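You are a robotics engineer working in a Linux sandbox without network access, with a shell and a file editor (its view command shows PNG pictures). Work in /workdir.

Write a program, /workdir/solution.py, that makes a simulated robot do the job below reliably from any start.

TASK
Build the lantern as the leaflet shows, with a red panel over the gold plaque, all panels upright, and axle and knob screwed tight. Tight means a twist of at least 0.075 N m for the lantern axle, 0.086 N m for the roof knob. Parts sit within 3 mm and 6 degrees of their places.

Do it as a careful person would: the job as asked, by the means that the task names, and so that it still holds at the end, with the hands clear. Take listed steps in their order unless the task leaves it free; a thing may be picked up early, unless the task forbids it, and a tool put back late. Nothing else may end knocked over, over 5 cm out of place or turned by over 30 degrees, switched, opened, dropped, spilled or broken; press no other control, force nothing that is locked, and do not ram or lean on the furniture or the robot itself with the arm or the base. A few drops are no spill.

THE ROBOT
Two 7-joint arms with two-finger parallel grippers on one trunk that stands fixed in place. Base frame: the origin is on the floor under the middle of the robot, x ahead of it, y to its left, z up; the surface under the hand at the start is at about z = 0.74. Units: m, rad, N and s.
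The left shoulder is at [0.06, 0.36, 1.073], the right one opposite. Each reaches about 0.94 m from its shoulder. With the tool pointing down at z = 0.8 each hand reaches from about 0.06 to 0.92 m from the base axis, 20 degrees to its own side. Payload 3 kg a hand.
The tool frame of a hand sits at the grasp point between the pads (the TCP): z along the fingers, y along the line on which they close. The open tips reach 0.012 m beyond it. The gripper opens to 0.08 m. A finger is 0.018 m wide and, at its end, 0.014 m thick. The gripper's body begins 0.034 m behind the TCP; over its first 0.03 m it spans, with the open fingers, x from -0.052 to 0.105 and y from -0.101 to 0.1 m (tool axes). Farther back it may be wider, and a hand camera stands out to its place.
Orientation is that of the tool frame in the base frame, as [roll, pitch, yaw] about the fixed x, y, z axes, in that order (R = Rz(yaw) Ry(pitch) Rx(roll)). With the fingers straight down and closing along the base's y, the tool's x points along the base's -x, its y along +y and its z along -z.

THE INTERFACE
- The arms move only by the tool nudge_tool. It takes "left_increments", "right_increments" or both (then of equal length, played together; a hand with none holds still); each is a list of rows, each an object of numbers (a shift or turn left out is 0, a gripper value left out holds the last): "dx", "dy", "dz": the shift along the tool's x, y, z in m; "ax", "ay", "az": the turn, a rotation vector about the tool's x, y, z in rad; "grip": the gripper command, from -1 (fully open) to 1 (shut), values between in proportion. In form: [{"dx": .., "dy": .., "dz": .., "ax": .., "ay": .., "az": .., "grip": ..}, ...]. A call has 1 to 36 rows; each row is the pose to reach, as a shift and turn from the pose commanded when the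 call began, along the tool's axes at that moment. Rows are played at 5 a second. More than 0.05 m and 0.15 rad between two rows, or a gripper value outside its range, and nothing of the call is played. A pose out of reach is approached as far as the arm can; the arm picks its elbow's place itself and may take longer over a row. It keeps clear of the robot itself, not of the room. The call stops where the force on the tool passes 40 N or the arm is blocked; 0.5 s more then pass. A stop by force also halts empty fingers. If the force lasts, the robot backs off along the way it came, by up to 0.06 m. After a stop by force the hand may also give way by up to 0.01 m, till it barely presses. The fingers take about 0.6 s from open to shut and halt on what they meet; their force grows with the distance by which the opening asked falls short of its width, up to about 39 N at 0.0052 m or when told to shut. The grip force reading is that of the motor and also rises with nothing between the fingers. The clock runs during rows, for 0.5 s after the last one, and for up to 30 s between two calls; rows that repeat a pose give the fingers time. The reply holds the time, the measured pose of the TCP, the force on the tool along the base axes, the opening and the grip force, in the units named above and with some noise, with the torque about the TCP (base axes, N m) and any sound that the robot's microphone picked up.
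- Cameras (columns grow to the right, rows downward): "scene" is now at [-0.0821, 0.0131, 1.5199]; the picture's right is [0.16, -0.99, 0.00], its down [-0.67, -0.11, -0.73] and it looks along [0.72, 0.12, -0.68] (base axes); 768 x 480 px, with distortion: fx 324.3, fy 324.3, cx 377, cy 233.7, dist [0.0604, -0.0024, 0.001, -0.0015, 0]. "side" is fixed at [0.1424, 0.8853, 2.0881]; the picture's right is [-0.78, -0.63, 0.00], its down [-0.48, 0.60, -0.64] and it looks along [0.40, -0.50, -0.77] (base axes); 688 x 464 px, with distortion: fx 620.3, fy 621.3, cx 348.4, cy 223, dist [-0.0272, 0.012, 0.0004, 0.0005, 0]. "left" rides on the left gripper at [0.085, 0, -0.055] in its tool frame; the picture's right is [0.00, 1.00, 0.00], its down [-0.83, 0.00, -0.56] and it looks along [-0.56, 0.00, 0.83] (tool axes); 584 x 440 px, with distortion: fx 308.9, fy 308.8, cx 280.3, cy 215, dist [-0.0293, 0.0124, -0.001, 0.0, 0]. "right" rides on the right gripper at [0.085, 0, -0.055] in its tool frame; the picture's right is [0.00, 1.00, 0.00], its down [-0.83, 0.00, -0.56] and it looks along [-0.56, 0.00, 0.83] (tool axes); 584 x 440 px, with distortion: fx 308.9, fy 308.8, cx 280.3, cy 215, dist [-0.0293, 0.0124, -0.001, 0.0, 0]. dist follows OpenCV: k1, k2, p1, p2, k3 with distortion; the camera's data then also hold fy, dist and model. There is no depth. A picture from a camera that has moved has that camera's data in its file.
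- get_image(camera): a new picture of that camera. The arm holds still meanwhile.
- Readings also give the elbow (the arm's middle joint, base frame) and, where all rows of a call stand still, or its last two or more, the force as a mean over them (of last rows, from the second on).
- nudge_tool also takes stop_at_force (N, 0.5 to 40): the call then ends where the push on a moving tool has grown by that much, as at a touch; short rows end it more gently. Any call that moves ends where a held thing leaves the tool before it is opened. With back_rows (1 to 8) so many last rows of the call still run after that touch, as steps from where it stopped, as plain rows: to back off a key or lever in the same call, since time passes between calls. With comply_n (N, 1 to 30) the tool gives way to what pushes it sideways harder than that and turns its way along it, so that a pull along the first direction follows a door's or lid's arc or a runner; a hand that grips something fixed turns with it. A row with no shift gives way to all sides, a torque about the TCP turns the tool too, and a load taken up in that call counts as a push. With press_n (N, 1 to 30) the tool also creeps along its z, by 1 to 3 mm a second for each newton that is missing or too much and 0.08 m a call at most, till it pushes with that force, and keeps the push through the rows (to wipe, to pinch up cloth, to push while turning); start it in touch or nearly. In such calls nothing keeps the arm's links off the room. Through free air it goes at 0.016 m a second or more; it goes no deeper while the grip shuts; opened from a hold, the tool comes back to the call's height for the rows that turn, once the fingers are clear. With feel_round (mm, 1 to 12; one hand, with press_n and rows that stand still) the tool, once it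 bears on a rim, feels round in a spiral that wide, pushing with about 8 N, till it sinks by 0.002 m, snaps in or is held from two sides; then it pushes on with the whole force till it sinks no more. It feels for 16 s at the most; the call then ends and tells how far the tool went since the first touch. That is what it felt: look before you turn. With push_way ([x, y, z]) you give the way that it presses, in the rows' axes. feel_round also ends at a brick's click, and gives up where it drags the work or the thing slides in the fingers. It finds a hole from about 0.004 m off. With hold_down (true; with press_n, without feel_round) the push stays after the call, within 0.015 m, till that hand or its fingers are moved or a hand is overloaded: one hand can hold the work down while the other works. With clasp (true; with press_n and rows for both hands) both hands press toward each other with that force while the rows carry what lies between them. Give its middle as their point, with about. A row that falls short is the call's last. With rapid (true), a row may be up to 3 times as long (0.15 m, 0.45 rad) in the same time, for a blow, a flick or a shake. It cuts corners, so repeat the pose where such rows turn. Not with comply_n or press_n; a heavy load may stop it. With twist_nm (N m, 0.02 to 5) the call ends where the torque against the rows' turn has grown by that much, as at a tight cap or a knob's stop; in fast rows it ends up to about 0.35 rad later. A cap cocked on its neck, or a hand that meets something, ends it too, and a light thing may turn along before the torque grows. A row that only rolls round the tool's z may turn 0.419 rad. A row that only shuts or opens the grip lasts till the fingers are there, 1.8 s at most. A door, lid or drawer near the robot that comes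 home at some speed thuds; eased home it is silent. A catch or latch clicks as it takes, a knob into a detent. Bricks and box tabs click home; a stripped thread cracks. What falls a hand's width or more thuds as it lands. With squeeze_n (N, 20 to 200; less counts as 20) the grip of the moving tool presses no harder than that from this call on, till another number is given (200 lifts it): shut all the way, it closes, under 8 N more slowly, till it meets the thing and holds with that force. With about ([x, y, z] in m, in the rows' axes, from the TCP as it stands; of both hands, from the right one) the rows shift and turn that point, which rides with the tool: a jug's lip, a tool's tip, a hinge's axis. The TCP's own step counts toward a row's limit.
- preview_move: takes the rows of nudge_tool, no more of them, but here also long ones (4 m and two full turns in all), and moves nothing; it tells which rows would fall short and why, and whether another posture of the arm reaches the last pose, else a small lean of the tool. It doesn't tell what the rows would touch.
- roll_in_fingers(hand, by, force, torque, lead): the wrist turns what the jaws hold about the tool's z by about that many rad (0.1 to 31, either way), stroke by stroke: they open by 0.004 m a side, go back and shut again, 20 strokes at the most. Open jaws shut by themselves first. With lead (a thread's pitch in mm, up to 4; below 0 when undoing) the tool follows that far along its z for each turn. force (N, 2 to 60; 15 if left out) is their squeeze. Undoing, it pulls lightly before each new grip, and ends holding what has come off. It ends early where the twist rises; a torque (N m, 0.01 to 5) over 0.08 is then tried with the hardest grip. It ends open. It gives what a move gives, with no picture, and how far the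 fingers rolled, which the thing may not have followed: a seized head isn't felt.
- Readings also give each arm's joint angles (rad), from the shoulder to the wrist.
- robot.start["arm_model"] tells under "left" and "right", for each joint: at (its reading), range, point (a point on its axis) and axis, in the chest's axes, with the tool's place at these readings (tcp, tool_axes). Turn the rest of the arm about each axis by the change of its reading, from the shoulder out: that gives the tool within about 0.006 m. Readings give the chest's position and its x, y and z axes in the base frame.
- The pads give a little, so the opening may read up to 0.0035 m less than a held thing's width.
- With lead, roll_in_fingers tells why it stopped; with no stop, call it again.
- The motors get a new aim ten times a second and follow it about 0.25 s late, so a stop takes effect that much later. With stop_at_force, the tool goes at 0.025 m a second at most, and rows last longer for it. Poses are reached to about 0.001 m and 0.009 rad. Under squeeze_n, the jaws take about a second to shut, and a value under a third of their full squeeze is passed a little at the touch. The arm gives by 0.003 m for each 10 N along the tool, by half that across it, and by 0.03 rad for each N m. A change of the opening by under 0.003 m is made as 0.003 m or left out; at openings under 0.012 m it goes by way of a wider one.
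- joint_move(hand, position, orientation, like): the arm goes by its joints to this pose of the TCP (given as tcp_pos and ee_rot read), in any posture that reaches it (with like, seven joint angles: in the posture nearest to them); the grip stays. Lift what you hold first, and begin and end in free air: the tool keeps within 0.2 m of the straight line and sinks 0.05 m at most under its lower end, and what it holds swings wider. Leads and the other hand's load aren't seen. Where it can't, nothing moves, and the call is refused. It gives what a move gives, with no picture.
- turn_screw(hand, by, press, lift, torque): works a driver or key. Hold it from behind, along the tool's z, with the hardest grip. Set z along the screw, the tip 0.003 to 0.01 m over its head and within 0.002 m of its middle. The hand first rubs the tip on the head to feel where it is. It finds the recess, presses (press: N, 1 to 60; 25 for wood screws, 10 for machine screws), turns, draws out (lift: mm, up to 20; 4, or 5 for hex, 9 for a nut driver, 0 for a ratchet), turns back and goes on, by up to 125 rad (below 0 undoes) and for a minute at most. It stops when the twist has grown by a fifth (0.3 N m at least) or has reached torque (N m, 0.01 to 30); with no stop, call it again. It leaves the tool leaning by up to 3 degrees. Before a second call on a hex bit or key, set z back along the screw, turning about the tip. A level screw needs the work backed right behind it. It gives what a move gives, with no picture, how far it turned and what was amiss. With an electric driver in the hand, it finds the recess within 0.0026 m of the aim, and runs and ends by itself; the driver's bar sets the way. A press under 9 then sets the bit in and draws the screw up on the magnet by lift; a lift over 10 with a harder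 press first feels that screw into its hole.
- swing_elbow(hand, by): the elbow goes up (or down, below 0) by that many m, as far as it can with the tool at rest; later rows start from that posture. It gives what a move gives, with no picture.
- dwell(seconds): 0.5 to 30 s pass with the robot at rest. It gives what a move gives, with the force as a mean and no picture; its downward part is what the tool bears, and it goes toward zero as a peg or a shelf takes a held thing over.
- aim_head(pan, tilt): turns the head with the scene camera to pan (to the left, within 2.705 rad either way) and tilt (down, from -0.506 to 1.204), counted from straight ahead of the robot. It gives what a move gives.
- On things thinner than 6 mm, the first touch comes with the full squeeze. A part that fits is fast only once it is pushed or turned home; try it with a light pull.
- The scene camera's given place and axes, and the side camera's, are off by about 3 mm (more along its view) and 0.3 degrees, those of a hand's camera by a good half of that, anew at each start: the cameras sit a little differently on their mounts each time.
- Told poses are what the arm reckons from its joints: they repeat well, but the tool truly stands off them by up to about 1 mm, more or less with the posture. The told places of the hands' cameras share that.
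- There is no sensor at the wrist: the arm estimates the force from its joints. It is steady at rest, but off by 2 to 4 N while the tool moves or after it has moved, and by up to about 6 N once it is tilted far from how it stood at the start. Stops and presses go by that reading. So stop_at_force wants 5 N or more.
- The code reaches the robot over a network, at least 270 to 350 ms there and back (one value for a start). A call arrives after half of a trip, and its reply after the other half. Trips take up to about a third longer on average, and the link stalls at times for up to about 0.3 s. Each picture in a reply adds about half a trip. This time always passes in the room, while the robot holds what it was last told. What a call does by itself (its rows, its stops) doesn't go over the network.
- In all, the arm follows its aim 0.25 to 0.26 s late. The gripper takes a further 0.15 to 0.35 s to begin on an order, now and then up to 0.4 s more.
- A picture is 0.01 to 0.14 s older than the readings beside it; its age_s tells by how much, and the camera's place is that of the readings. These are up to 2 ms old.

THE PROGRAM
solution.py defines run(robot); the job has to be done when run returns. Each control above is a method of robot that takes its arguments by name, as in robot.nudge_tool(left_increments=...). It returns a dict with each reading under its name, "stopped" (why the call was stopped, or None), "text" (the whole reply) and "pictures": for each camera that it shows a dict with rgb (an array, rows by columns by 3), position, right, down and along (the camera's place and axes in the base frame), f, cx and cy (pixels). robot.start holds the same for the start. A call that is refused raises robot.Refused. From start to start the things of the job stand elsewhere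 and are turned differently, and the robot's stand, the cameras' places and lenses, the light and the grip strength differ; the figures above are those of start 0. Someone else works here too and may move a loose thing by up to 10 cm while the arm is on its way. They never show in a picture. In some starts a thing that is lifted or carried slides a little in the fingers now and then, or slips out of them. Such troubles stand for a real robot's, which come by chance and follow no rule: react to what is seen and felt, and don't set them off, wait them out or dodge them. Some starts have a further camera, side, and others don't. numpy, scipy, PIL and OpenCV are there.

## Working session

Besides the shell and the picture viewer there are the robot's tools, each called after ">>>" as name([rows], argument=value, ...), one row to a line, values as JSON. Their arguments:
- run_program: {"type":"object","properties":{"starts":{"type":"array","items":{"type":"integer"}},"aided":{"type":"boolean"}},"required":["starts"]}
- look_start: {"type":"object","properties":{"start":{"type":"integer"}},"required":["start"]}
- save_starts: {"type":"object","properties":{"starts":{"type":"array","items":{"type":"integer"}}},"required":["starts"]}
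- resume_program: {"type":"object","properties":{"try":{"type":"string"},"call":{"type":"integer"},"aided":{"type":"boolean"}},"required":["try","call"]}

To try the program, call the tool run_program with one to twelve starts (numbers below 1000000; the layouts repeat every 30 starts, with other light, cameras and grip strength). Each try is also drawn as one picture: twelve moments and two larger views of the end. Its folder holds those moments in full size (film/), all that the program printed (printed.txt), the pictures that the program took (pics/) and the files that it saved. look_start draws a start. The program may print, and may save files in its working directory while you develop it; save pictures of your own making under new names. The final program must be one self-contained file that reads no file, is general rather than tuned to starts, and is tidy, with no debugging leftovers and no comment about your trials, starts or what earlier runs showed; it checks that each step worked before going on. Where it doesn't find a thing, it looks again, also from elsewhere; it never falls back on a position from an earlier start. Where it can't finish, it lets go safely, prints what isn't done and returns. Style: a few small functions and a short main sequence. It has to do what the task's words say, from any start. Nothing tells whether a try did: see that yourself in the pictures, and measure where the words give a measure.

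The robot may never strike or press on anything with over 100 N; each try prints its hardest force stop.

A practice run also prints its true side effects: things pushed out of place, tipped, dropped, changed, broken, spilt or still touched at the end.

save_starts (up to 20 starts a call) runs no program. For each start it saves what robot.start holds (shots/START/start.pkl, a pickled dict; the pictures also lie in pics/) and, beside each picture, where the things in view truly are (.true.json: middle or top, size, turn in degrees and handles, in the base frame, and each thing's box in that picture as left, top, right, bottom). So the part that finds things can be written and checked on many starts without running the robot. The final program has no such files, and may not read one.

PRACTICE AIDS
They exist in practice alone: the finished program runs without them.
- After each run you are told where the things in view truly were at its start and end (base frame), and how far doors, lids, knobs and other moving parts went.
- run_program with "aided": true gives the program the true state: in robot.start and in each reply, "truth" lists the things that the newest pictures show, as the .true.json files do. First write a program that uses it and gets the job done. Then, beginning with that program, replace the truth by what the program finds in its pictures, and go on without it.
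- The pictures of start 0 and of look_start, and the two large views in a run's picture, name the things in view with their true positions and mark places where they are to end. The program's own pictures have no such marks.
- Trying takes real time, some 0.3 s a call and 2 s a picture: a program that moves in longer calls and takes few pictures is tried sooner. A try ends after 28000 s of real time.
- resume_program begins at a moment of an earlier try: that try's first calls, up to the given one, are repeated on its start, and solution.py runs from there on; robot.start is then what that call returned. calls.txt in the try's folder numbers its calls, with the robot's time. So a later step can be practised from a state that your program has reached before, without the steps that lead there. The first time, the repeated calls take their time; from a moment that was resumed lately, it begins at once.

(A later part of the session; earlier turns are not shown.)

```bash
cd /workdir && cat src/g_scene.py src/h_look.py
```

```text
# ---------------------------------------------------------------- the things on the table

def cylinder(radius, low, high, sides=12):
    return np.vstack([ring(radius, low, sides), ring(radius, high, sides)])


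def across(width, heights, yaws=CIRCLE, out=0.0):
    """Grips across a part, best deep and at the first height; the camera is toward its foot or, in low grips, its top."""
    return [Grip(at(-(out + back) * heading(yaw), z), down(yaw + PI * up, PI * (up - 0.5)), width, 400 * back + 20 * (heights[0] - z) + 2 * up)
            for z in heights for up in {False, z < 0.03} for yaw in yaws for back in (0, 0.003, 0.006, 0.0095)]


class Thing:
    """shape gives its edges and bodies its bulk; a part is gripped across width, at grip over its foot."""

    def __init__(self, name, colour, shape, bodies, width=0, grip=0, yaws=ROUND, leans=(0,), **more):
        self.name, self.colour, self.shape, self.bodies, self.width = name, colour, shape, bodies, width
        self.grips = [Grip((0, 0, grip + 0.003 * bool(lean)), down(yaw, lean), width) for lean in leans for yaw in yaws]
        self.points = np.vstack([np.linspace(body[:, None], body[::2], 7).reshape(-1, 3) for body in bodies])
        self.height = self.points[:, 2].max()
        self.middle, self.top = self.height / 2 * Z, [self.height * Z]
        self.pose = self.slot = self.seat = None  # in the room, in its rack, and on the base once it is there
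        self.play = 0.003, 0.003, 0.05  # how far it may lean and turn where it stands
        self.squeeze, self.threaded, self.fallen = 200, False, False
        self.spin = 0.02  # how far it may turn as the fingers shut
        self.slack = 0.005  # from how far above its place it finds its own way down
        self.rock = 0.004  # how far it may tilt on the lantern
        self.spots = []  # where its colour shows when a rack or the base bears it
        self.lying_grips = []
        self.rolls = [0]  # the turns about its axis that show other edges in the same outline
        self.top_mark = None  # tells how well pictures bear out which end is its top
        vars(self).update(more)

    def rise_over(self, seat):
        """How much higher its main body reaches than it would on this seat."""
        return (self.pose @ self.bodies[0])[:, 2].max() - (seat @ self.bodies[0])[:, 2].max()


def all_things():
    knob_grips = [Grip((-0.004, 0, 0.013), down(yaw, level + lean), 0.025)
                  for yaw, level in ((PI, PI / 2), (0, -PI / 2)) for lean in (0, -0.4, 0.4, 0.7)]
    things = [
        Thing("base", "wood", base_shape, [cylinder(0.112, 0, 0.022, 6)]),
        Thing("block", "tan", block_shape, [box(0.056, 0.134, 0, 0.02)]),
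        Thing("comb", "tan", comb_shape, [box(0.1, 0.069, 0, 0.024)]),
        Thing("leaflet", "white", None, [box(0.03, 0.21, 0, z) + z / 2 * X for z in (0.06, 0.14, 0.22, 0.32)]),
        Thing("roof", "red", roof_shape, [cylinder(0.112, 0, 0.02, 6), cylinder(0.08, 0, 0.035, 6), cylinder(0.015, 0, 0.055)],
              0.029, 0.049, leans=(0, 0.35, 0.55, 0.72), top=ring(0.065, 0.024, 6, PI / 6), spin=0.12, slack=0.012, rock=0.02,
              spots=LOOKS["roof"][0][0][1]),
        Thing("drum", "teal", drum_shape, [cylinder(0.029, 0, 0.073)], 0.055, 0.06, leans=(0, 0.4), squeeze=20,
              lying_grips=across(0.055, [0.02]), top_mark=vanes_mark),
        Thing("lamp", "white", lamp_shape, [cylinder(0.027, 0, 0.022)], 0.054, 0.0145, leans=(0, 0.4), squeeze=20),
        Thing("knob", "gold", knob_shape, [KNOB_BODY], 0.025, 0.016, threaded=True, lying_grips=knob_grips),
        Thing("axle", "steel", axle_shape, [cylinder(0.007, 0, 0.041), cylinder(0.004, 0, 0.1875)], 0.0075, 0.168,
              slot=("block", AXLE_SLOT), threaded=True, slack=0.007, lying_grips=across(0.0135, (0.031, 0.02)))]
    post_grips = across(0.0235, (0.07, 0.05, 0.028, 0.015))
    things += [Thing(f"post {k + 1}", "wood", post_shape, [cylinder(0.012, 0, 0.139)], 0.0235, 0.127, SIXTHS + PI / 6,
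                     slot=("block", slot), lying_grips=post_grips, rolls=SIXTHS / 3, spots=lattice([0], [0], (0.062, 0.118)))
               for k, slot in enumerate(POST_SLOTS)]
    panel_grips = across(0.075, (0.06, 0.04, 0.02), (PI / 2, -PI / 2)) + across(0.005, (0.06, 0.04, 0.02), (0, PI), 0.026)
    for name, colour, slots, contrast in (("red", "red", RED_SLOTS, -REDDER), ("yellow", "gold", YELLOW_SLOTS, -GOLDEN)):
        things += [Thing(f"{name} panel {k + 1}", colour, partial(panel_shape, contrast=contrast), [box(0.0375, 0.0025, 0, 0.123)],
                         0.005, 0.113, (0, PI), slot=("comb", slot), play=(0.035, 0.003, 0.05), lying_grips=panel_grips,
                         top_mark=partial(plain_mark, colour), spots=lattice((-0.03, 0, 0.03), [0], (0.062, 0.118)))
                   for k, slot in enumerate(slots)]
    return {thing.name: thing for thing in things}


def cells(points):
    """Rows and columns of the grid under these points."""
    index = np.clip(((points[:, :2] - GRID[0, 0, :2]) / CELL).round().astype(int), 0, np.array(GRID.shape[:2]) - 1)
    return index[:, 0], index[:, 1]


def relief(things):
    """How high these things stand over each cell of the grid."""
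    heights = np.zeros(GRID.shape[:2], np.float32)
    for points in sorted((thing.pose @ body for thing in things for body in thing.bodies), key=lambda p: p[:, 2].max()):
        cv2.fillConvexPoly(heights, cv2.convexHull(np.c_[cells(points)[::-1]].astype(np.int32)), points[:, 2].max())
    return heights


def distance_to(mask):
    return CELL * cv2.distanceTransform((~mask).astype(np.uint8), cv2.DIST_L2, 5)


class Room:
    """Tells how awkward poses of a hand are among some things."""

    def __init__(self, things):
        self.heights = relief(things)
        self.grown = [(n * CELL, cv2.dilate(self.heights, cv2.getStructuringElement(cv2.MORPH_ELLIPSE, (2 * n + 1,) * 2))) for n in (1, 2, 3, 5, 8)]

    def cost(self, hand, tool, opening):
        stretch, twist = hand.stretch(tool), abs(hand.twist(tool) + hand.side * PI / 4)
        if not 0.3 < stretch < 0.7165 or twist + 0.7 * norm(tool.R[:2, 2]) > 2.6 or (bend := hand.bend(tool)) < -0.42:
            return np.inf
        points, wrist = hand.body(tool, opening), hand.wrist(tool)
        under = cells(points)
        if (points[:, 2] < np.maximum(self.grown[0][1][under], TABLE - 0.001)).any() or (wrist[:, 2] < self.grown[2][1][cells(wrist)]).any():
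            return np.inf
        close = np.array([(points[:, 2] < heights[under] + margin).sum() for margin, heights in self.grown])
        failures = sum(norm((aim.p - tool.p)[:2]) < 0.03 and (aim.R * tool.R).sum() > 2.9 for aim in hand.failed_aims)
        return (np.sqrt(close) @ (0, 1, 0.5, 0.2, 0.06) + 60 * max(stretch - 0.68, 0) + 3 * max(twist - 2.2, 0) + 4 * failures
                + 4 * max(-bend, 0) + 0.25 * abs(hand.twist(tool)) + 1.5 * norm(tool.R[:2, 2]) + 4 * max(-hand.side * tool.p[1], 0))

    def raised(self, hand, way):
        """The way, raised so that the hand and what it holds pass over everything."""
        load = hand.hold @ hand.held.points
        points = [np.vstack([hand.body(tool, hand.opening), tool @ load]) for tool in way]
        need = np.array([tool.p[2] + (np.maximum(self.grown[3][1][cells(p)], TABLE) + 0.03 - p[:, 2]).max() for tool, p in zip(way, points)])
        steps = np.arange(len(way))
        heights = (np.maximum(need, [tool.p[2] for tool in way]) - 0.016 * (abs(steps[:, None] - steps) - 1).clip(0)).max(1)
        return [Pose(at(tool.p, z), tool.R) for tool, z in zip(way, heights)]


class Scene:
    """The robot's hands and what it knows of the table."""

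    def __init__(self, robot):
        self.robot, self.things = robot, all_things()
        self.hands = [Hand(robot, name) for name in ("left", "right")]
        self.base = self.things["base"]
        self.table_edge = self.bare = None  # for each cell: how far inside the table's edge it is, whether it shows bare
        self.plaque_known = False
        self.busy = None  # the part that was last reached for
        self.rechecked = False  # whether the table was looked over anew for this try of a step

    def others(self, *things):
        return [thing for thing in self.things.values() if thing.pose and thing not in things and not self.holder(thing)]

    def holder(self, part):
        return next((hand for hand in self.hands if hand.held is part), None)

    def parts(self, kind):
        return [thing for thing in self.things.values() if kind in thing.name]

    def riders(self, thing):
        """The parts that a rack or the base bears, each with its pose on it."""
        if thing is self.base:
            return [(part, part.seat) for part in self.things.values() if part.seat]
        return [(part, Pose(part.slot[1])) for part in self.things.values() if part.slot and part.slot[0] == thing.name]

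    def nearest_hand(self, part):
        return min(self.hands, key=lambda hand: norm(hand.pose.p - part.pose.p))

    def put(self, thing, pose):
        """Notes where a thing stands, and with it the parts that it bears."""
        thing.pose = pose
        for part, place in self.riders(thing):
            part.pose = pose @ place

    def travel(self, hand, goal, opening=None):
        """Sends the other hand aside and takes this one to goal, above all that stands on the table."""
        for other in self.hands:
            if other is not hand and not other.held and norm(other.pose.p - other.aside.p) > 0.05:
                other.go_aside()
        self.cross(hand, goal, opening)

    def cross(self, hand, goal, opening=None):
        if hand.held:
            return self.carry(hand, goal)
        near = distance_to_way(hand.pose.p, goal.p) < 0.17
        hand.travel(goal, max(relief(self.others(self.things["leaflet"]))[near].max(), TABLE + 0.1) + 0.045, opening=opening)

    def carry(self, hand, goal):
        """Carries the held part to goal at an easy pace, over the table and no higher than things need."""
        def risk(way):
            places = np.array([pose.p for pose in way])
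            return places[:, 2].mean() + 0.1 * norm(np.diff(places, axis=0)).sum() + 3 * (0.08 - self.table_edge[cells(places)]).clip(0).mean()
        room, count = Room(self.others()), 4 + int(norm(goal.p - hand.pose.p) / 0.016)
        way = min((room.raised(hand, hand.way_to(goal, count, detour)) for detour in (0, -0.15, 0.15, -0.3, 0.3)), key=risk)
        hand.follow(2 * way[:1] + way + way[-1:], goal, pace=0.022)  # repeated poses keep the corners square

    def plan(self, part, places, grips):
        """The best hand, grip and place for taking a part to one of these places."""
        room, best = Room(self.others(part)), (np.inf,)
        for hand in self.hands:
            picks = [(room.cost(hand, part.pose @ grip, grip.opening) + grip.cost, grip) for grip in grips]
            for cost, grip in sorted(picks, key=lambda pick: pick[0]):
                for place in places if cost < best[0] else ():
                    swing = abs(hand.twist(place @ grip) - hand.twist(part.pose @ grip))
                    total = cost + room.cost(hand, place @ grip, grip.opening) + 0.15 * swing
                    best = min(best, (total, hand, grip, place), key=lambda option: option[0])
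        if best[0] == np.inf:
            raise OutOfReach(f"no hand gets at the {part.name}")
        return best[1:]


def distance_to_way(first, last):
    """For each cell, how far it is from the straight way between two points."""
    way, offset = (last - first)[:2], GRID[..., :2] - first[:2]
    return norm(offset - np.clip(offset @ way / (way @ way + 1e-9), 0, 1)[..., None] * way)


# ---------------------------------------------------------------- looking

LYING = turn(PI / 2 * Y)
LEAST_SHARE = 0.35  # of its edges, for a part to count as found
LOOKOUTS = ((0.66, 0.28), (0.66, -0.2)), ((0.6, 0.5), (0.64, -0.05)), ((0.64, 0.05), (0.6, -0.5))


def fit_standing(views, shape, play, pose, reach):
    """Fits a thing that rests on something, within about reach of this pose."""
    return best_fit(views, shape, pose, (reach, reach, 0.0008, *play), standing(pose.p, pose.yaw))


def fit_knob(views, knob, middle):
    """The knob, standing or lying any way round this point."""
    poses = [standing(at(middle, TABLE))] + [Pose(at(middle - 0.014 * heading(a), TABLE + 0.0122), turn(a * Z) @ LYING) for a in ROUND]
    tries = [fit(views, knob.shape, pose, (0.004, 0.004, 0, 0, 0, 0.15), Pose(at(middle, TABLE))) for pose in poses]
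    return max(tries, key=lambda result: result[1])


def near(point, reach):
    return norm(GRID[..., :2] - point[:2]) < reach


def find(scene, chart, thing, allowed):
    """Searches the chart for a thing with the parts that show on it, and notes its place."""
    probes, yaws, least = LOOKS[thing.name]
    shape, riders = thing.shape, ([(part, place) for part, place in scene.riders(thing) if part.name == "roof"]
                                  or [(part, place) for part, place in scene.riders(thing) if len(part.spots) and not part.fallen])
    if riders:
        probes = [(colour, points, weight / 2) for colour, points, weight in probes]
        probes += [(part.colour, place @ part.spots, 0.5 / len(riders)) for part, place in riders]
    if thing is scene.base and thing.pose:
        yaws = thing.pose.yaw + np.arange(-6, 6) * PI / 36
    if thing is scene.base and riders:
        shape = group((shape, Pose((0, 0, 0))), *[(part.shape, place) for part, place in riders])
        allowed, least = allowed & near(thing.pose.p, 0.15), 0.45
    pose, score = chart.search(probes, yaws, allowed)
    close = [view for view in chart.views if view.camera.p[2] < 1.35]
    if thing.name == "knob":
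        pose, share = fit_knob(close, thing, pose.p)
    elif shape:
        pose, share = fit_standing(close, shape, thing.play, pose, 0.005)
        if thing.pose and (again := fit_standing(close, shape, thing.play, thing.pose, 0.003))[1] > max(share - 0.1, 0.3):
            pose, share = again
        pose = standing(at(pose.p, TABLE), pose.yaw)
    found = score > least or shape and share > 0.45 and score > 0.6 * least
    if found:
        scene.put(thing, pose)
    return found


def find_plaque(scene, chart):
    """Turns the base's frame so that the plaque lies between its sockets 0 and 1."""
    spots = lattice((0.098, 0.0995), np.linspace(-0.018, 0.018, 7), [0.0195])
    gold = [chart.share("gold", (scene.base.pose @ standing((0, 0, 0), a + PI / 6) @ spots)[None]).mean() for a in SIXTHS]
    if max(gold) > 0.25 + sorted(gold)[-2]:
        scene.put(scene.base, scene.base.pose @ standing((0, 0, 0), SIXTHS[np.argmax(gold)]))
        scene.plaque_known = True


def find_table(scene, chart):
    shows, say = chart.look_up("table", GRID + TABLE * Z)
    scene.bare = (shows * (say > 0)).max(0) > 0.5
    inner = distance_to(chart.share("table", GRID + TABLE * Z) < 0.5) > 0.014
    _, patches, sizes, _ = cv2.connectedComponentsWithStats(inner.astype(np.uint8))
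    largest = (patches == 1 + sizes[1:, cv2.CC_STAT_AREA].argmax()).astype(np.uint8)
    top = cv2.fillConvexPoly(largest, cv2.convexHull(cv2.findNonZero(largest)), 1)
    scene.table_edge = distance_to(top == 0) + 0.01 * top


def survey(scene, all_round=False):
    """Finds all that stands on the table; for what it misses it looks again from elsewhere. Gives the hands' views."""
    views = []
    for spots in LOOKOUTS:
        for hand, spot in sorted(zip(scene.hands, spots), key=lambda move: abs(move[0].pose.p[1]) - abs(move[1][1])):
            scene.cross(hand, hand.within_reach(Pose((*spot, 1.12), down(0, 0.35))), None if hand.held else 0.08)
        views += [hand.look().without(*hand.hiding()) for hand in scene.hands]
        if all_round and spots != LOOKOUTS[-1]:
            continue
        chart = Map(views + [View(scene.robot.get_image(camera="scene")["pictures"]["scene"])])
        find_table(scene, chart)
        missing, found = [], []
        for thing in map(scene.things.get, LOOKS):
            if thing.seat or thing.fallen or scene.holder(thing):
                continue
            if thing.name == "drum":
                chart.hide([part.pose @ body for bearer in found for part, _ in scene.riders(bearer) for body in part.bodies])
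            needed = thing.width or thing is scene.base or any(not part.fallen for part, _ in scene.riders(thing))
            if not find(scene, chart, thing, (scene.table_edge > 0) & (relief(found) == 0)) and needed:
                missing.append(thing.name)
            elif thing.pose:
                found.append(thing)
        if "base" not in missing and not any(part.seat for part in scene.parts("post")):
            find_plaque(scene, chart)
        if not missing and scene.plaque_known:
            return views
    raise Trouble("can't find the " + " or the ".join(missing or ["plaque"]))


def clear_view(scene, hand, thing):
    """A new view, less the hand and the tall things that stand before this one."""
    view = hand.look()

    def distance(other):
        return norm((other.pose.p - view.camera.p)[:2])
    before = [other for other in scene.others(thing) if other.width and other.height > 0.05 and distance(other) < distance(thing) - 0.01]
    fingers = [other.pose @ body for other in scene.hands if other.held is thing for body in other.bodies[:2]]
    return view.without(*hand.hiding(), *fingers, *[other.pose @ body for other in before for body in other.bodies])


def see(scene, hand, part, reach):
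    """Finds a part close to where it is thought to be."""
    views = [clear_view(scene, hand, part)]
    close, wide = (fit_standing(views, part.shape, part.play, part.pose, k * reach) for k in (1, 3))
    pose, share = wide if wide[1] > close[1] + 0.15 else close
    if share < 0.3:
        raise Trouble(f"the {part.name} isn't seen where it was")
    part.pose = pose


def see_held(hand, view):
    """Finds how the held part sits in the fingers now."""
    part, pose = hand.held, hand.pose @ hand.hold
    out = unit(np.cross(hand.pose.R[:, 1], pose.R[:, 2]))
    frame = Pose(hand.pose.p, np.c_[out, np.cross(pose.R[:, 2], out), pose.R[:, 2]])
    close = best_fit([view], part.shape, pose, (0.001, 0.0004, 0.0015, 0.004, 0.01, part.spin), frame)
    wide = best_fit([view], part.shape, pose, (0.002, 0.0004, 0.007, 0.004, 0.025, 2 * part.spin), frame)
    pose, share = wide if wide[1] > close[1] + 0.08 else close
    if share < 0.25:
        raise Trouble(f"the {part.name} isn't seen in the fingers")
    hand.hold = hand.pose.inverse() @ pose


def see_lantern(scene, views, marks, point):
    """Finds the base by these marks; its pose is noted so that this point of it comes out right."""
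    base = scene.base
    pose, share = best_fit(views, marks, base.pose, (0.003, 0.003, 0.0005, 0.002, 0.002, 0.025))
    if share < (0.15 if scene.rechecked else 0.25):
        raise Trouble("the lantern isn't seen where it was")
    scene.put(base, standing(at(pose @ point - turn(pose.yaw * Z) @ point, TABLE), pose.yaw))


def look_over(scene, thing, stands, count=1):
    """Views of a thing from above and from different sides; stands are the camera's distances and leans, the best first."""
    room, views = Room(scene.others()), []
    options = [(room.cost(hand, tool, 0.08) + 2 * rank, hand, yaw, tool)
               for rank, (distance, lean) in enumerate(stands) for hand in scene.hands for yaw in ROUND
               for tool in [Pose(thing.pose @ thing.middle, down(yaw, lean)) @ Pose(-(hand.mount @ (distance * Z)))]]
    options = sorted((option for option in options if option[0] < np.inf), key=lambda option: option[0])
    if not options:
        raise OutOfReach(f"no hand gets over the {thing.name}")
    while options and len(views) < count:
        _, hand, yaw, tool = min(options, key=lambda option: option[0] + 2 * bool(views and option[1] is not hand))
        scene.travel(hand, tool, 0.08)
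        views.append(hand.look().without(*hand.hiding()))
        options = [option for option in options if abs(wrap(option[2] - yaw)) > 1.4]
    return views


def clues_to(scene, view, part):
    """For each pixel: 1 where the part's colour shows unexplained, below 0 where it doesn't show, 0 where it may be hidden."""
    def beside(things, pixels=7):
        return cv2.erode(view.without(*[thing.pose @ body for thing in things for body in thing.bodies]).free, np.ones((pixels, pixels)))
    others = scene.others(part)
    alike = [thing for thing in others if thing.width or part.colour == thing.colour]
    on_table = 1 - view.without(GRID[scene.table_edge > 0] + TABLE * Z).free
    unexplained = beside(alike) * beside([thing for thing in others if not thing.shape], 45) * on_table
    in_sight = beside([thing for thing in others if thing.height > 0.05])
    return np.where(blotches(view, part.colour), unexplained, -in_sight * (0.3 if part.colour == "steel" else 1))


def at_rest(part, pose):
    """The pose, set square on the table if it is nearly so."""
    up = unit(pose.R[2] * (abs(pose.R[2]) > 0.2))
    square = Pose(pose @ part.middle, turn(np.cross(pose.R @ up, Z)) @ pose.R) @ Pose(-part.middle)
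    height = (square @ part.points)[:, 2].min() - TABLE
    return square.shifted(-height * Z) if height < 0.004 else pose


def rests(part, middle):
    """The ways in which a stubby part, whose outline tells little, may stand or lie at this point."""
    turns = [np.eye(3)] + [turn(a * Z) @ LYING for a in CIRCLE[:36:2]] if part.height < 0.1 else []
    return [at_rest(part, Pose(at(middle, TABLE), R) @ Pose(-part.middle)) for R in turns]


def fit_any_way(scene, views, part, poses, flips=(0, PI)):
    """Fits a part near one of these poses, with either end up and any way round; gives its pose and the share."""
    chart, spread = Map(views), (0.003, 0.003, 0.003, 0.04, 0.04, 0.15 if len(part.rolls) > 1 else 0.04)
    twins = [other.pose @ other.middle for other in scene.others(part) if other.colour == part.colour]

    def closely(pose):
        pose, share = best_fit(views, part.shape, pose, spread, pose @ Pose(part.middle))
        return pose, share * all(norm(pose @ part.middle - twin) > 0.012 for twin in twins)

    def merit(result):
        return result[1] + 0.05 * result[0].R[2, 2] + (0.5 * part.top_mark(chart, result[0]) if part.top_mark and result[1] else 0)
    ways = [pose @ Pose(part.middle, turn(flip * Y) @ turn(roll * Z)) @ Pose(-part.middle)
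            for pose in poses for flip in flips for roll in part.rolls]
    pose, _ = max(map(closely, ways), key=merit)
    return closely(closely(pose)[0])


def far_guess(scene, views, part):
    """Where a part lies, roughly, by these far views."""
    clues = [clues_to(scene, view, part) for view in views]
    votes = sum(sample(clue.clip(0), view.project(GRID + (TABLE + 0.02) * Z)) for view, clue in zip(views, clues))
    votes = cv2.blur(votes, (3, 3)) * (scene.table_edge > 0)
    return hunt(views, clues, part, GRID[votes >= 0.4 * votes.max()])


def locate(scene, part, far_views):
    """Finds a part however it has fallen: roughly in the far views or where it was last, then closely from above."""
    guesses, best, part.fallen = [part.pose], (part.pose, LEAST_SHARE), True
    if far_views:
        guesses.insert(int(bool(part.seat or part.slot)), far_guess(scene, far_views, part))
    for part.pose in guesses:
        with suppress(OutOfReach):
            views = look_over(scene, part, ((0.22, 0.2), (0.3, 0.2), (0.25, -0.25), (0.35, -0.25)), 3)
            outline_at = hunt(views, [clues_to(scene, view, part) for view in views], part, (part.pose @ part.middle)[None])
            result = fit_any_way(scene, views, part, [outline_at, part.pose] + rests(part, outline_at @ part.middle))
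            best = max(best, result, key=lambda option: option[1])
        if best[1] > 0.5:
            break
    part.pose = best[0]
    if best[1] == LEAST_SHARE:
        raise Trouble(f"the {part.name} can't be found")
    part.pose, part.slot, part.play = at_rest(part, part.pose), None, (0.01, 0.01, 0.05)
    if part.name == "knob":  # its grips count on its x axis pointing down
        part.pose = part.pose @ standing((0, 0, 0), bearing(-part.pose.R[2]))


def height_over_seat(scene, views, part, doubt=0.0):
    """How far above its seat a part is seen, or None; away from the seat it has to match better by doubt."""
    seat, spread = scene.base.pose @ part.seat, (0.001 * len(views), 0.001 * len(views), 0.003, part.rock, part.rock, 0.02)
    shape, least = (panel_top_shape, 0.42) if "panel" in part.name else (part.shape, 0.25)
    tries = [best_fit(views, shape, seat.shifted(z * Z), spread) for z in (0, 0.008, 0.016, 0.025, 0.034)]
    pose, share = max(tries, key=lambda result: result[1] - doubt * (result[0].p[2] > seat.p[2] + 0.004))
    part.pose = pose if share > least else seat
    return part.rise_over(seat) if share > least else None


def views_round(scene, hand, part):
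    """Two views of a part on the lantern from above: with the hand as it is turned, and a quarter turn on."""
    top = at(part.pose.p, max(part.pose.p[2] + part.height + 0.025, TABLE + AXLE_TOP + 0.025))
    yaw, views = bearing(hand.pose.R[:, 1]) - PI / 2, []
    for quarter in (0, np.copysign(PI / 2, hand.twist(Pose(top, down(yaw))) + hand.side * PI / 4)):
        scene.travel(hand, hand.within_reach(Pose(top, down(yaw - quarter))), 0.05)
        views.append(clear_view(scene, hand, part))
    return views
```

```bash
cd /workdir && cat src/i_handle.py
```

```text
# ---------------------------------------------------------------- handling

def take(scene, part, hand, grip):
    """Grips a part; it is seen from above and again between the fingers."""
    scene.busy = part
    rise = (part.pose @ np.vstack(part.bodies))[:, 2].max() + 0.045 - (part.pose @ grip).p[2]
    scene.travel(hand, (part.pose @ grip).shifted(rise * Z), grip.opening)
    see(scene, hand, part, 0.004)
    hand.move((part.pose @ grip).shifted((rise - 0.015) * Z), part.pose @ grip, stop_at_force=10)
    if norm(hand.pose.p - part.pose @ grip.p) > 0.004:
        raise hand.failure(f"met something on its way to the {part.name}")
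    with suppress(Trouble):
        see(scene, hand, part, 0.002)
    hand.settle(Pose(at(part.pose @ grip.p, hand.pose.p[2]), part.pose.R @ grip.R), 0.0013)
    offset = hand.pose.inverse() @ (part.pose @ grip.p)
    hand.shut(part.squeeze if grip.width < 0.07 else 20)
    if abs(hand.opening - grip.width) > 0.004:
        raise hand.failure(f"missed the {part.name}")
    hand.held, hand.grip, hand.hold, part.slot = part, grip, grip.inverse().shifted(offset * (1, 0, 1)), None


def let_go(hand):
    part = hand.held
    part.pose, part.fallen = hand.pose @ hand.hold, False
    hand.open(hand.grip.opening - 0.002)
    hand.move(hand.within_reach(hand.pose.shifted(0.07 * Z)))


def set_down(scene, hand, place):
    scene.travel(hand, hand.carrying(place.shifted(0.02 * Z)))
    with suppress(Trouble):
        see_held(hand, hand.look())
    hand.touch(hand.carrying(place.shifted(-0.001 * Z)))
    let_go(hand)


def free_spots(scene, part, allowed=True):
    """For each hand, a few bare spots of the table with room around them."""
    gap, spots = distance_to(relief(scene.others(part)) > 0), []
    radius = norm((part.pose @ part.points - part.pose @ part.middle)[:, :2]).max()
    crowding = (5 * (0.11 - gap).clip(0) + 60 * (radius + 0.025 - gap).clip(0) + 30 * (0.03 - distance_to(~scene.bare)).clip(0)
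                + 4 * (0.13 - scene.table_edge).clip(0) + norm(GRID[..., :2] - part.pose.p[:2]))
    for hand in scene.hands:
        reach = norm(GRID[..., :2] - hand.shoulder[:2])
        cost = np.where(allowed & (gap > radius + 0.01) & (scene.table_edge > 0.055) & (reach < 0.77), crowding + 3 * (reach - 0.66).clip(0), np.inf)
        for _ in range(6):
            if cost.min() < np.inf:
                spots.append(GRID.reshape(-1, 3)[cost.argmin()] + TABLE * Z)
                cost[near(spots[-1], 0.08)] = np.inf
    if not spots:
        raise OutOfReach(f"there is no room for the {part.name}")
    return spots


def same_way_up(part, spots):
    rest = at_rest(part, Pose(TABLE * Z, part.pose.R) @ Pose(-part.middle))
    return [standing(at(spot, 0), a) @ rest for spot in spots for a in ROUND[::2]]


def easiest(scene, hand, places):
    """The place to which a hand best takes what it holds."""
    room = Room(scene.others())

    def cost(place):
        tool = hand.carrying(place)
        return room.cost(hand, tool, hand.grip.opening) + 0.15 * abs(hand.twist(tool) - hand.twist(hand.pose))
    place = min(places, key=cost)
    if cost(place) == np.inf:
        raise OutOfReach(f"the {hand.name} hand can't take the {hand.held.name} to its place")
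    return place


def lay_down(scene, hand):
    """Puts what a hand holds, if anything, on a free spot of the table."""
    if part := hand.held:
        if hand.grip in part.lying_grips and not is_lying(part):
            part.pose = Pose(hand.pose.p, down(0)) @ hand.hold
        set_down(scene, hand, easiest(scene, hand, same_way_up(part, free_spots(scene, part))))


def is_lying(part):
    return part.pose.R[2, 2] < 0.7


def grips_on(part):
    return part.lying_grips if is_lying(part) else part.grips


def shift(scene, part, hand, grip, place):
    take(scene, part, hand, grip)
    set_down(scene, hand, place)


def drag(scene, thing, points, way):
    """Draws a thing this way over the table, with the shut fingertips on one of these points of its top."""
    room = Room(scene.others(thing))

    def cost(hand, tool):
        poses = [tool.shifted(part * way) for part in (0, 0.25, 0.5, 0.75, 1)]
        return 0.6 * sum(room.cost(hand, pose, 0) for pose in poses) + 3 * abs(hand.twist(poses[0]) - hand.twist(poses[-1]))
    options = [(hand, Pose(point + (0.012 * np.cos(lean) + 0.009 * abs(np.sin(lean))) * Z, down(yaw, lean)))
               for point in points for hand in scene.hands for yaw in ROUND for lean in (0, 0.3, -0.3, 0.55, 0.8)]
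    hand, touch = min(options, key=lambda option: cost(*option))
    if cost(hand, touch) == np.inf:
        raise OutOfReach(f"no hand gets at the {thing.name}")
    scene.travel(hand, touch.shifted(0.015 * Z), 0)
    if not hand.touch(touch.shifted(-0.012 * Z)):
        raise hand.failure(f"missed the {thing.name}")
    pressed = Pose(at(touch.p, hand.pose.p[2] - (0.002 if thing.width else 0.004)), touch.R)
    ramp = [between(hand.pose, pressed, part) for part in (0.25, 0.5, 0.75, 1)]
    hand.move(*ramp, pressed.shifted(way), pressed.shifted(way + 0.008 * Z), pressed.shifted(way + 0.035 * Z), pace=0.014)
    scene.put(thing, thing.pose.shifted(way))


def draw_free(scene, part):
    """Draws a part a short way, to where the fingers get round it."""
    room, points = Room(scene.others(part)), part.pose @ part.points
    grips = [grip for grip in grips_on(part) if (part.pose @ grip).R[2, 2] < -0.9]
    rise = (part.points.max(0) / abs(part.pose.R[2]).clip(0.001))[:2].min()
    back = [part.pose @ (k * part.middle) + rise * Z for k in (1, 0.6, 1.4, 0.3, 1.7)] if is_lying(part) else part.pose @ part.top

    def blocked(way):
        under = cells(points + way)
        return np.mean((room.heights[under] > points[:, 2] + 0.002) | (scene.table_edge[under] == 0))

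    def handy(way):
        return any(room.cost(hand, (part.pose @ grip).shifted(way + 0.001 * Z), grip.opening + 0.016) < 15 for hand in scene.hands for grip in grips)
    gap, ways = distance_to(room.heights > 0).clip(0, 0.05), [length * heading(a) for length in (0.03, 0.05, 0.08, 0.11, 0.15, 0.2) for a in ROUND]
    for way in sorted(ways, key=lambda way: norm(way) - 1.5 * gap[cells(points + way)].mean()):
        if max(blocked(k * way) for k in np.linspace(0.1, 1, 10)) <= blocked(0 * Z) + 0.01 and handy(way):
            with suppress(OutOfReach):
                drag(scene, part, back, way)
                return locate(scene, part, [])
    raise OutOfReach(f"no hand gets at the {part.name}")


def hand_over(scene, giver):
    """Holds a part that is gripped across upright before the robot, where the other hand takes it by its top."""
    part, taker = giver.held, next(hand for hand in scene.hands if hand is not giver)
    lean = giver.grip.R[2, 0] * PI / 2
    offer = Pose((0.6, 0.08 * giver.side, 0.98), down(giver.side * lean, lean))
    back = Pose(-0.08 * Z)
    scene.travel(giver, Room(scene.others()).raised(giver, [offer, offer @ back])[0])
    part.pose, room = giver.pose @ giver.hold, Room([giver])

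    def best_grip():
        return min(part.grips, key=lambda grip: room.cost(taker, part.pose @ grip, grip.opening))
    scene.travel(taker, (part.pose @ best_grip()).shifted(0.06 * Z), best_grip().opening)
    part.pose, _ = fit_any_way(scene, [clear_view(scene, taker, part)], part, [part.pose], flips=[0])
    take(scene, part, taker, best_grip())
    giver.open(giver.grip.opening)
    giver.move(giver.pose @ back)
    scene.carry(taker, taker.pose.shifted(-0.08 * giver.side * Y))


def plan_pick(scene, part, places=None):
    """The hand, grip and place for a part; one that no hand gets at is drawn free first, unless that would topple it."""
    for drags_left in (3, 2, 1, 0):
        try:
            return scene.plan(part, places or [part.pose], grips_on(part))
        except OutOfReach:
            if not drags_left or part.height > 0.1 and not is_lying(part):
                raise
            draw_free(scene, part)


def move_aside(scene, part, allowed):
    shift(scene, part, *plan_pick(scene, part, same_way_up(part, free_spots(scene, part, allowed))))


def take_for(scene, part, places):
    """Gets a part by its top into a hand that can take it to one of these places; gives the hand and that place."""
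    if not scene.holder(part):
        take(scene, part, *plan_pick(scene, part, None if is_lying(part) else places)[:2])
    if scene.holder(part).grip not in part.grips:
        hand_over(scene, scene.holder(part))
    return scene.holder(part), easiest(scene, scene.holder(part), places)


def over(scene, hand, seat, z):
    """The pose of the tool that has the held part's foot this high over a seat on the base."""
    return hand.carrying(scene.base.pose @ Pose(at(seat.p, z), seat.R))


def line_up(scene, hand, seat, entry, hover, marks):
    """Brings the held part from hover to just above entry, where it meets the lantern."""
    for _ in range(3):
        view = hand.look()
        see_held(hand, view)
        if marks:
            see_lantern(scene, [view.without(*hand.hiding())], marks, at(seat.p, entry))
        if norm((over(scene, hand, seat, entry + hover).p - hand.pose.p)[:2]) < 0.004:
            break
        hand.move(over(scene, hand, seat, entry + hover))
    tool = over(scene, hand, seat, entry + 0.004)
    hand.settle(tool, 0.0007, hand.hold.p)
    if norm((hand.pose @ hand.hold.p - tool @ hand.hold.p)[:2]) > 0.0025:
        raise hand.failure(f"doesn't get the {hand.held.name} over its place")


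def lower(hand, depth):
    """Lowers the held part till its foot is this high over the table, and tells if it got there.

    Where it catches it feels for the way in, but not with a panel, which would pivot and lever at the posts.
    """
    def left_to_go():
        return (hand.pose @ hand.hold).p[2] - TABLE - depth
    stuck_above = np.inf
    while left_to_go() > hand.held.slack:
        hand.move(hand.pose.shifted(-(left_to_go() + 0.001) * Z), pace=0.0035, stop_at_force=8)
        if left_to_go() > stuck_above and "panel" not in hand.held.name:
            hand.nudge([{}], press_n=10, feel_round=4, push_way=(-Z @ hand.pose.R).tolist())
        if left_to_go() > stuck_above:
            return False
        stuck_above = max(left_to_go() - 0.004, hand.held.slack)
    return True


def insert(scene, hand, seat, marks, entry, hover, depth):
    """Lines the held part up and lowers it; where it doesn't go in, it is lifted and tried anew, then a little to each side."""
    scene.travel(hand, over(scene, hand, seat, entry + hover))
    for aside in (0 * Z, 0 * Z, *ring(0.0014, 0, 3, PI / 6)):
        line_up(scene, hand, seat @ Pose(aside), entry, hover, marks)
        if lower(hand, depth):
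            return
        hand.move(hand.pose.shifted((TABLE + entry + hover - (hand.pose @ hand.hold).p[2]) * Z), pace=0.01)
    raise Trouble(f"the {hand.held.name} doesn't go in")


def check_seated(scene, hand, part):
    height = None if "panel" in part.name else height_over_seat(scene, [clear_view(scene, hand, part)], part, 0.1)
    if height is None or abs(height) > 0.005:
        height = height_over_seat(scene, views_round(scene, hand, part), part, 0.1)
    if height is None or abs(height) > 0.005:
        raise Trouble(f"the {part.name} isn't seen in its place")


def mount(scene, part, seats, marks, entry, hover, depth):
    """Brings a part to one of its seats: lined up by the marks at hover over entry, and let go at depth."""
    if part.seat:
        return
    hand, place = take_for(scene, part, [scene.base.pose @ Pose(at(seat.p, depth), seat.R) for seat in seats])
    seat = min(seats, key=lambda seat: abs(wrap((scene.base.pose @ seat).yaw - place.yaw)))
    insert(scene, hand, seat, marks, entry, hover, depth)
    let_go(hand)
    part.seat, part.pose = seat, scene.base.pose @ seat
    if not part.threaded:
        check_seated(scene, hand, part)


def roll(scene, hand, part, by):
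    """Turns a part on its thread with the hardest grip; tells how far the fingers went and if the twist ended it."""
    tool = Pose(part.pose @ part.grips[0].p, down(bearing(part.pose.p - hand.shoulder) - hand.side * PI / 4))
    hand.travel(Pose(at(tool.p, hand.pose.p[2]), tool.R), 0, opening=part.width + 0.016)
    if hand.move(tool, stop_at_force=10):
        raise hand.failure(f"met something on its way to the {part.name}")
    try:
        reply = hand.read(scene.robot.roll_in_fingers(hand=hand.name, by=by, force=60, torque=0.2, lead=1000 * LEAD))
    except scene.robot.Refused:
        hand.read(scene.robot.dwell(seconds=1))
        return 0, False
    return reply["fingers rolled"], "twist" in (reply["stopped"] or "")


def screw(scene, part):
    """Rolls a part down its thread till, on its seat, it takes the full twist or the hardest grip turns it no deeper."""
    hand, heights, rolled, firm, stalls = scene.nearest_hand(part), [], 0, False, 0
    while stalls < 3 and len(heights) < 10:
        heights.append(height_over_seat(scene, views_round(scene, hand, part), part))
        if heights[-1] is None:
            raise Trouble(f"the {part.name} isn't seen on its thread")
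        if len(heights) > 2 and (firm or heights[-2] - heights[-1] < LEAD * (rolled / (2 * PI) - 1)):
            if max(heights[-2:]) < 0.0025:
                return
            stalls += 1
        rolled, firm = roll(scene, hand, part, 16 if heights[-1] > 0.001 else 11)
    raise Trouble(f"the {part.name} doesn't get tight")
```

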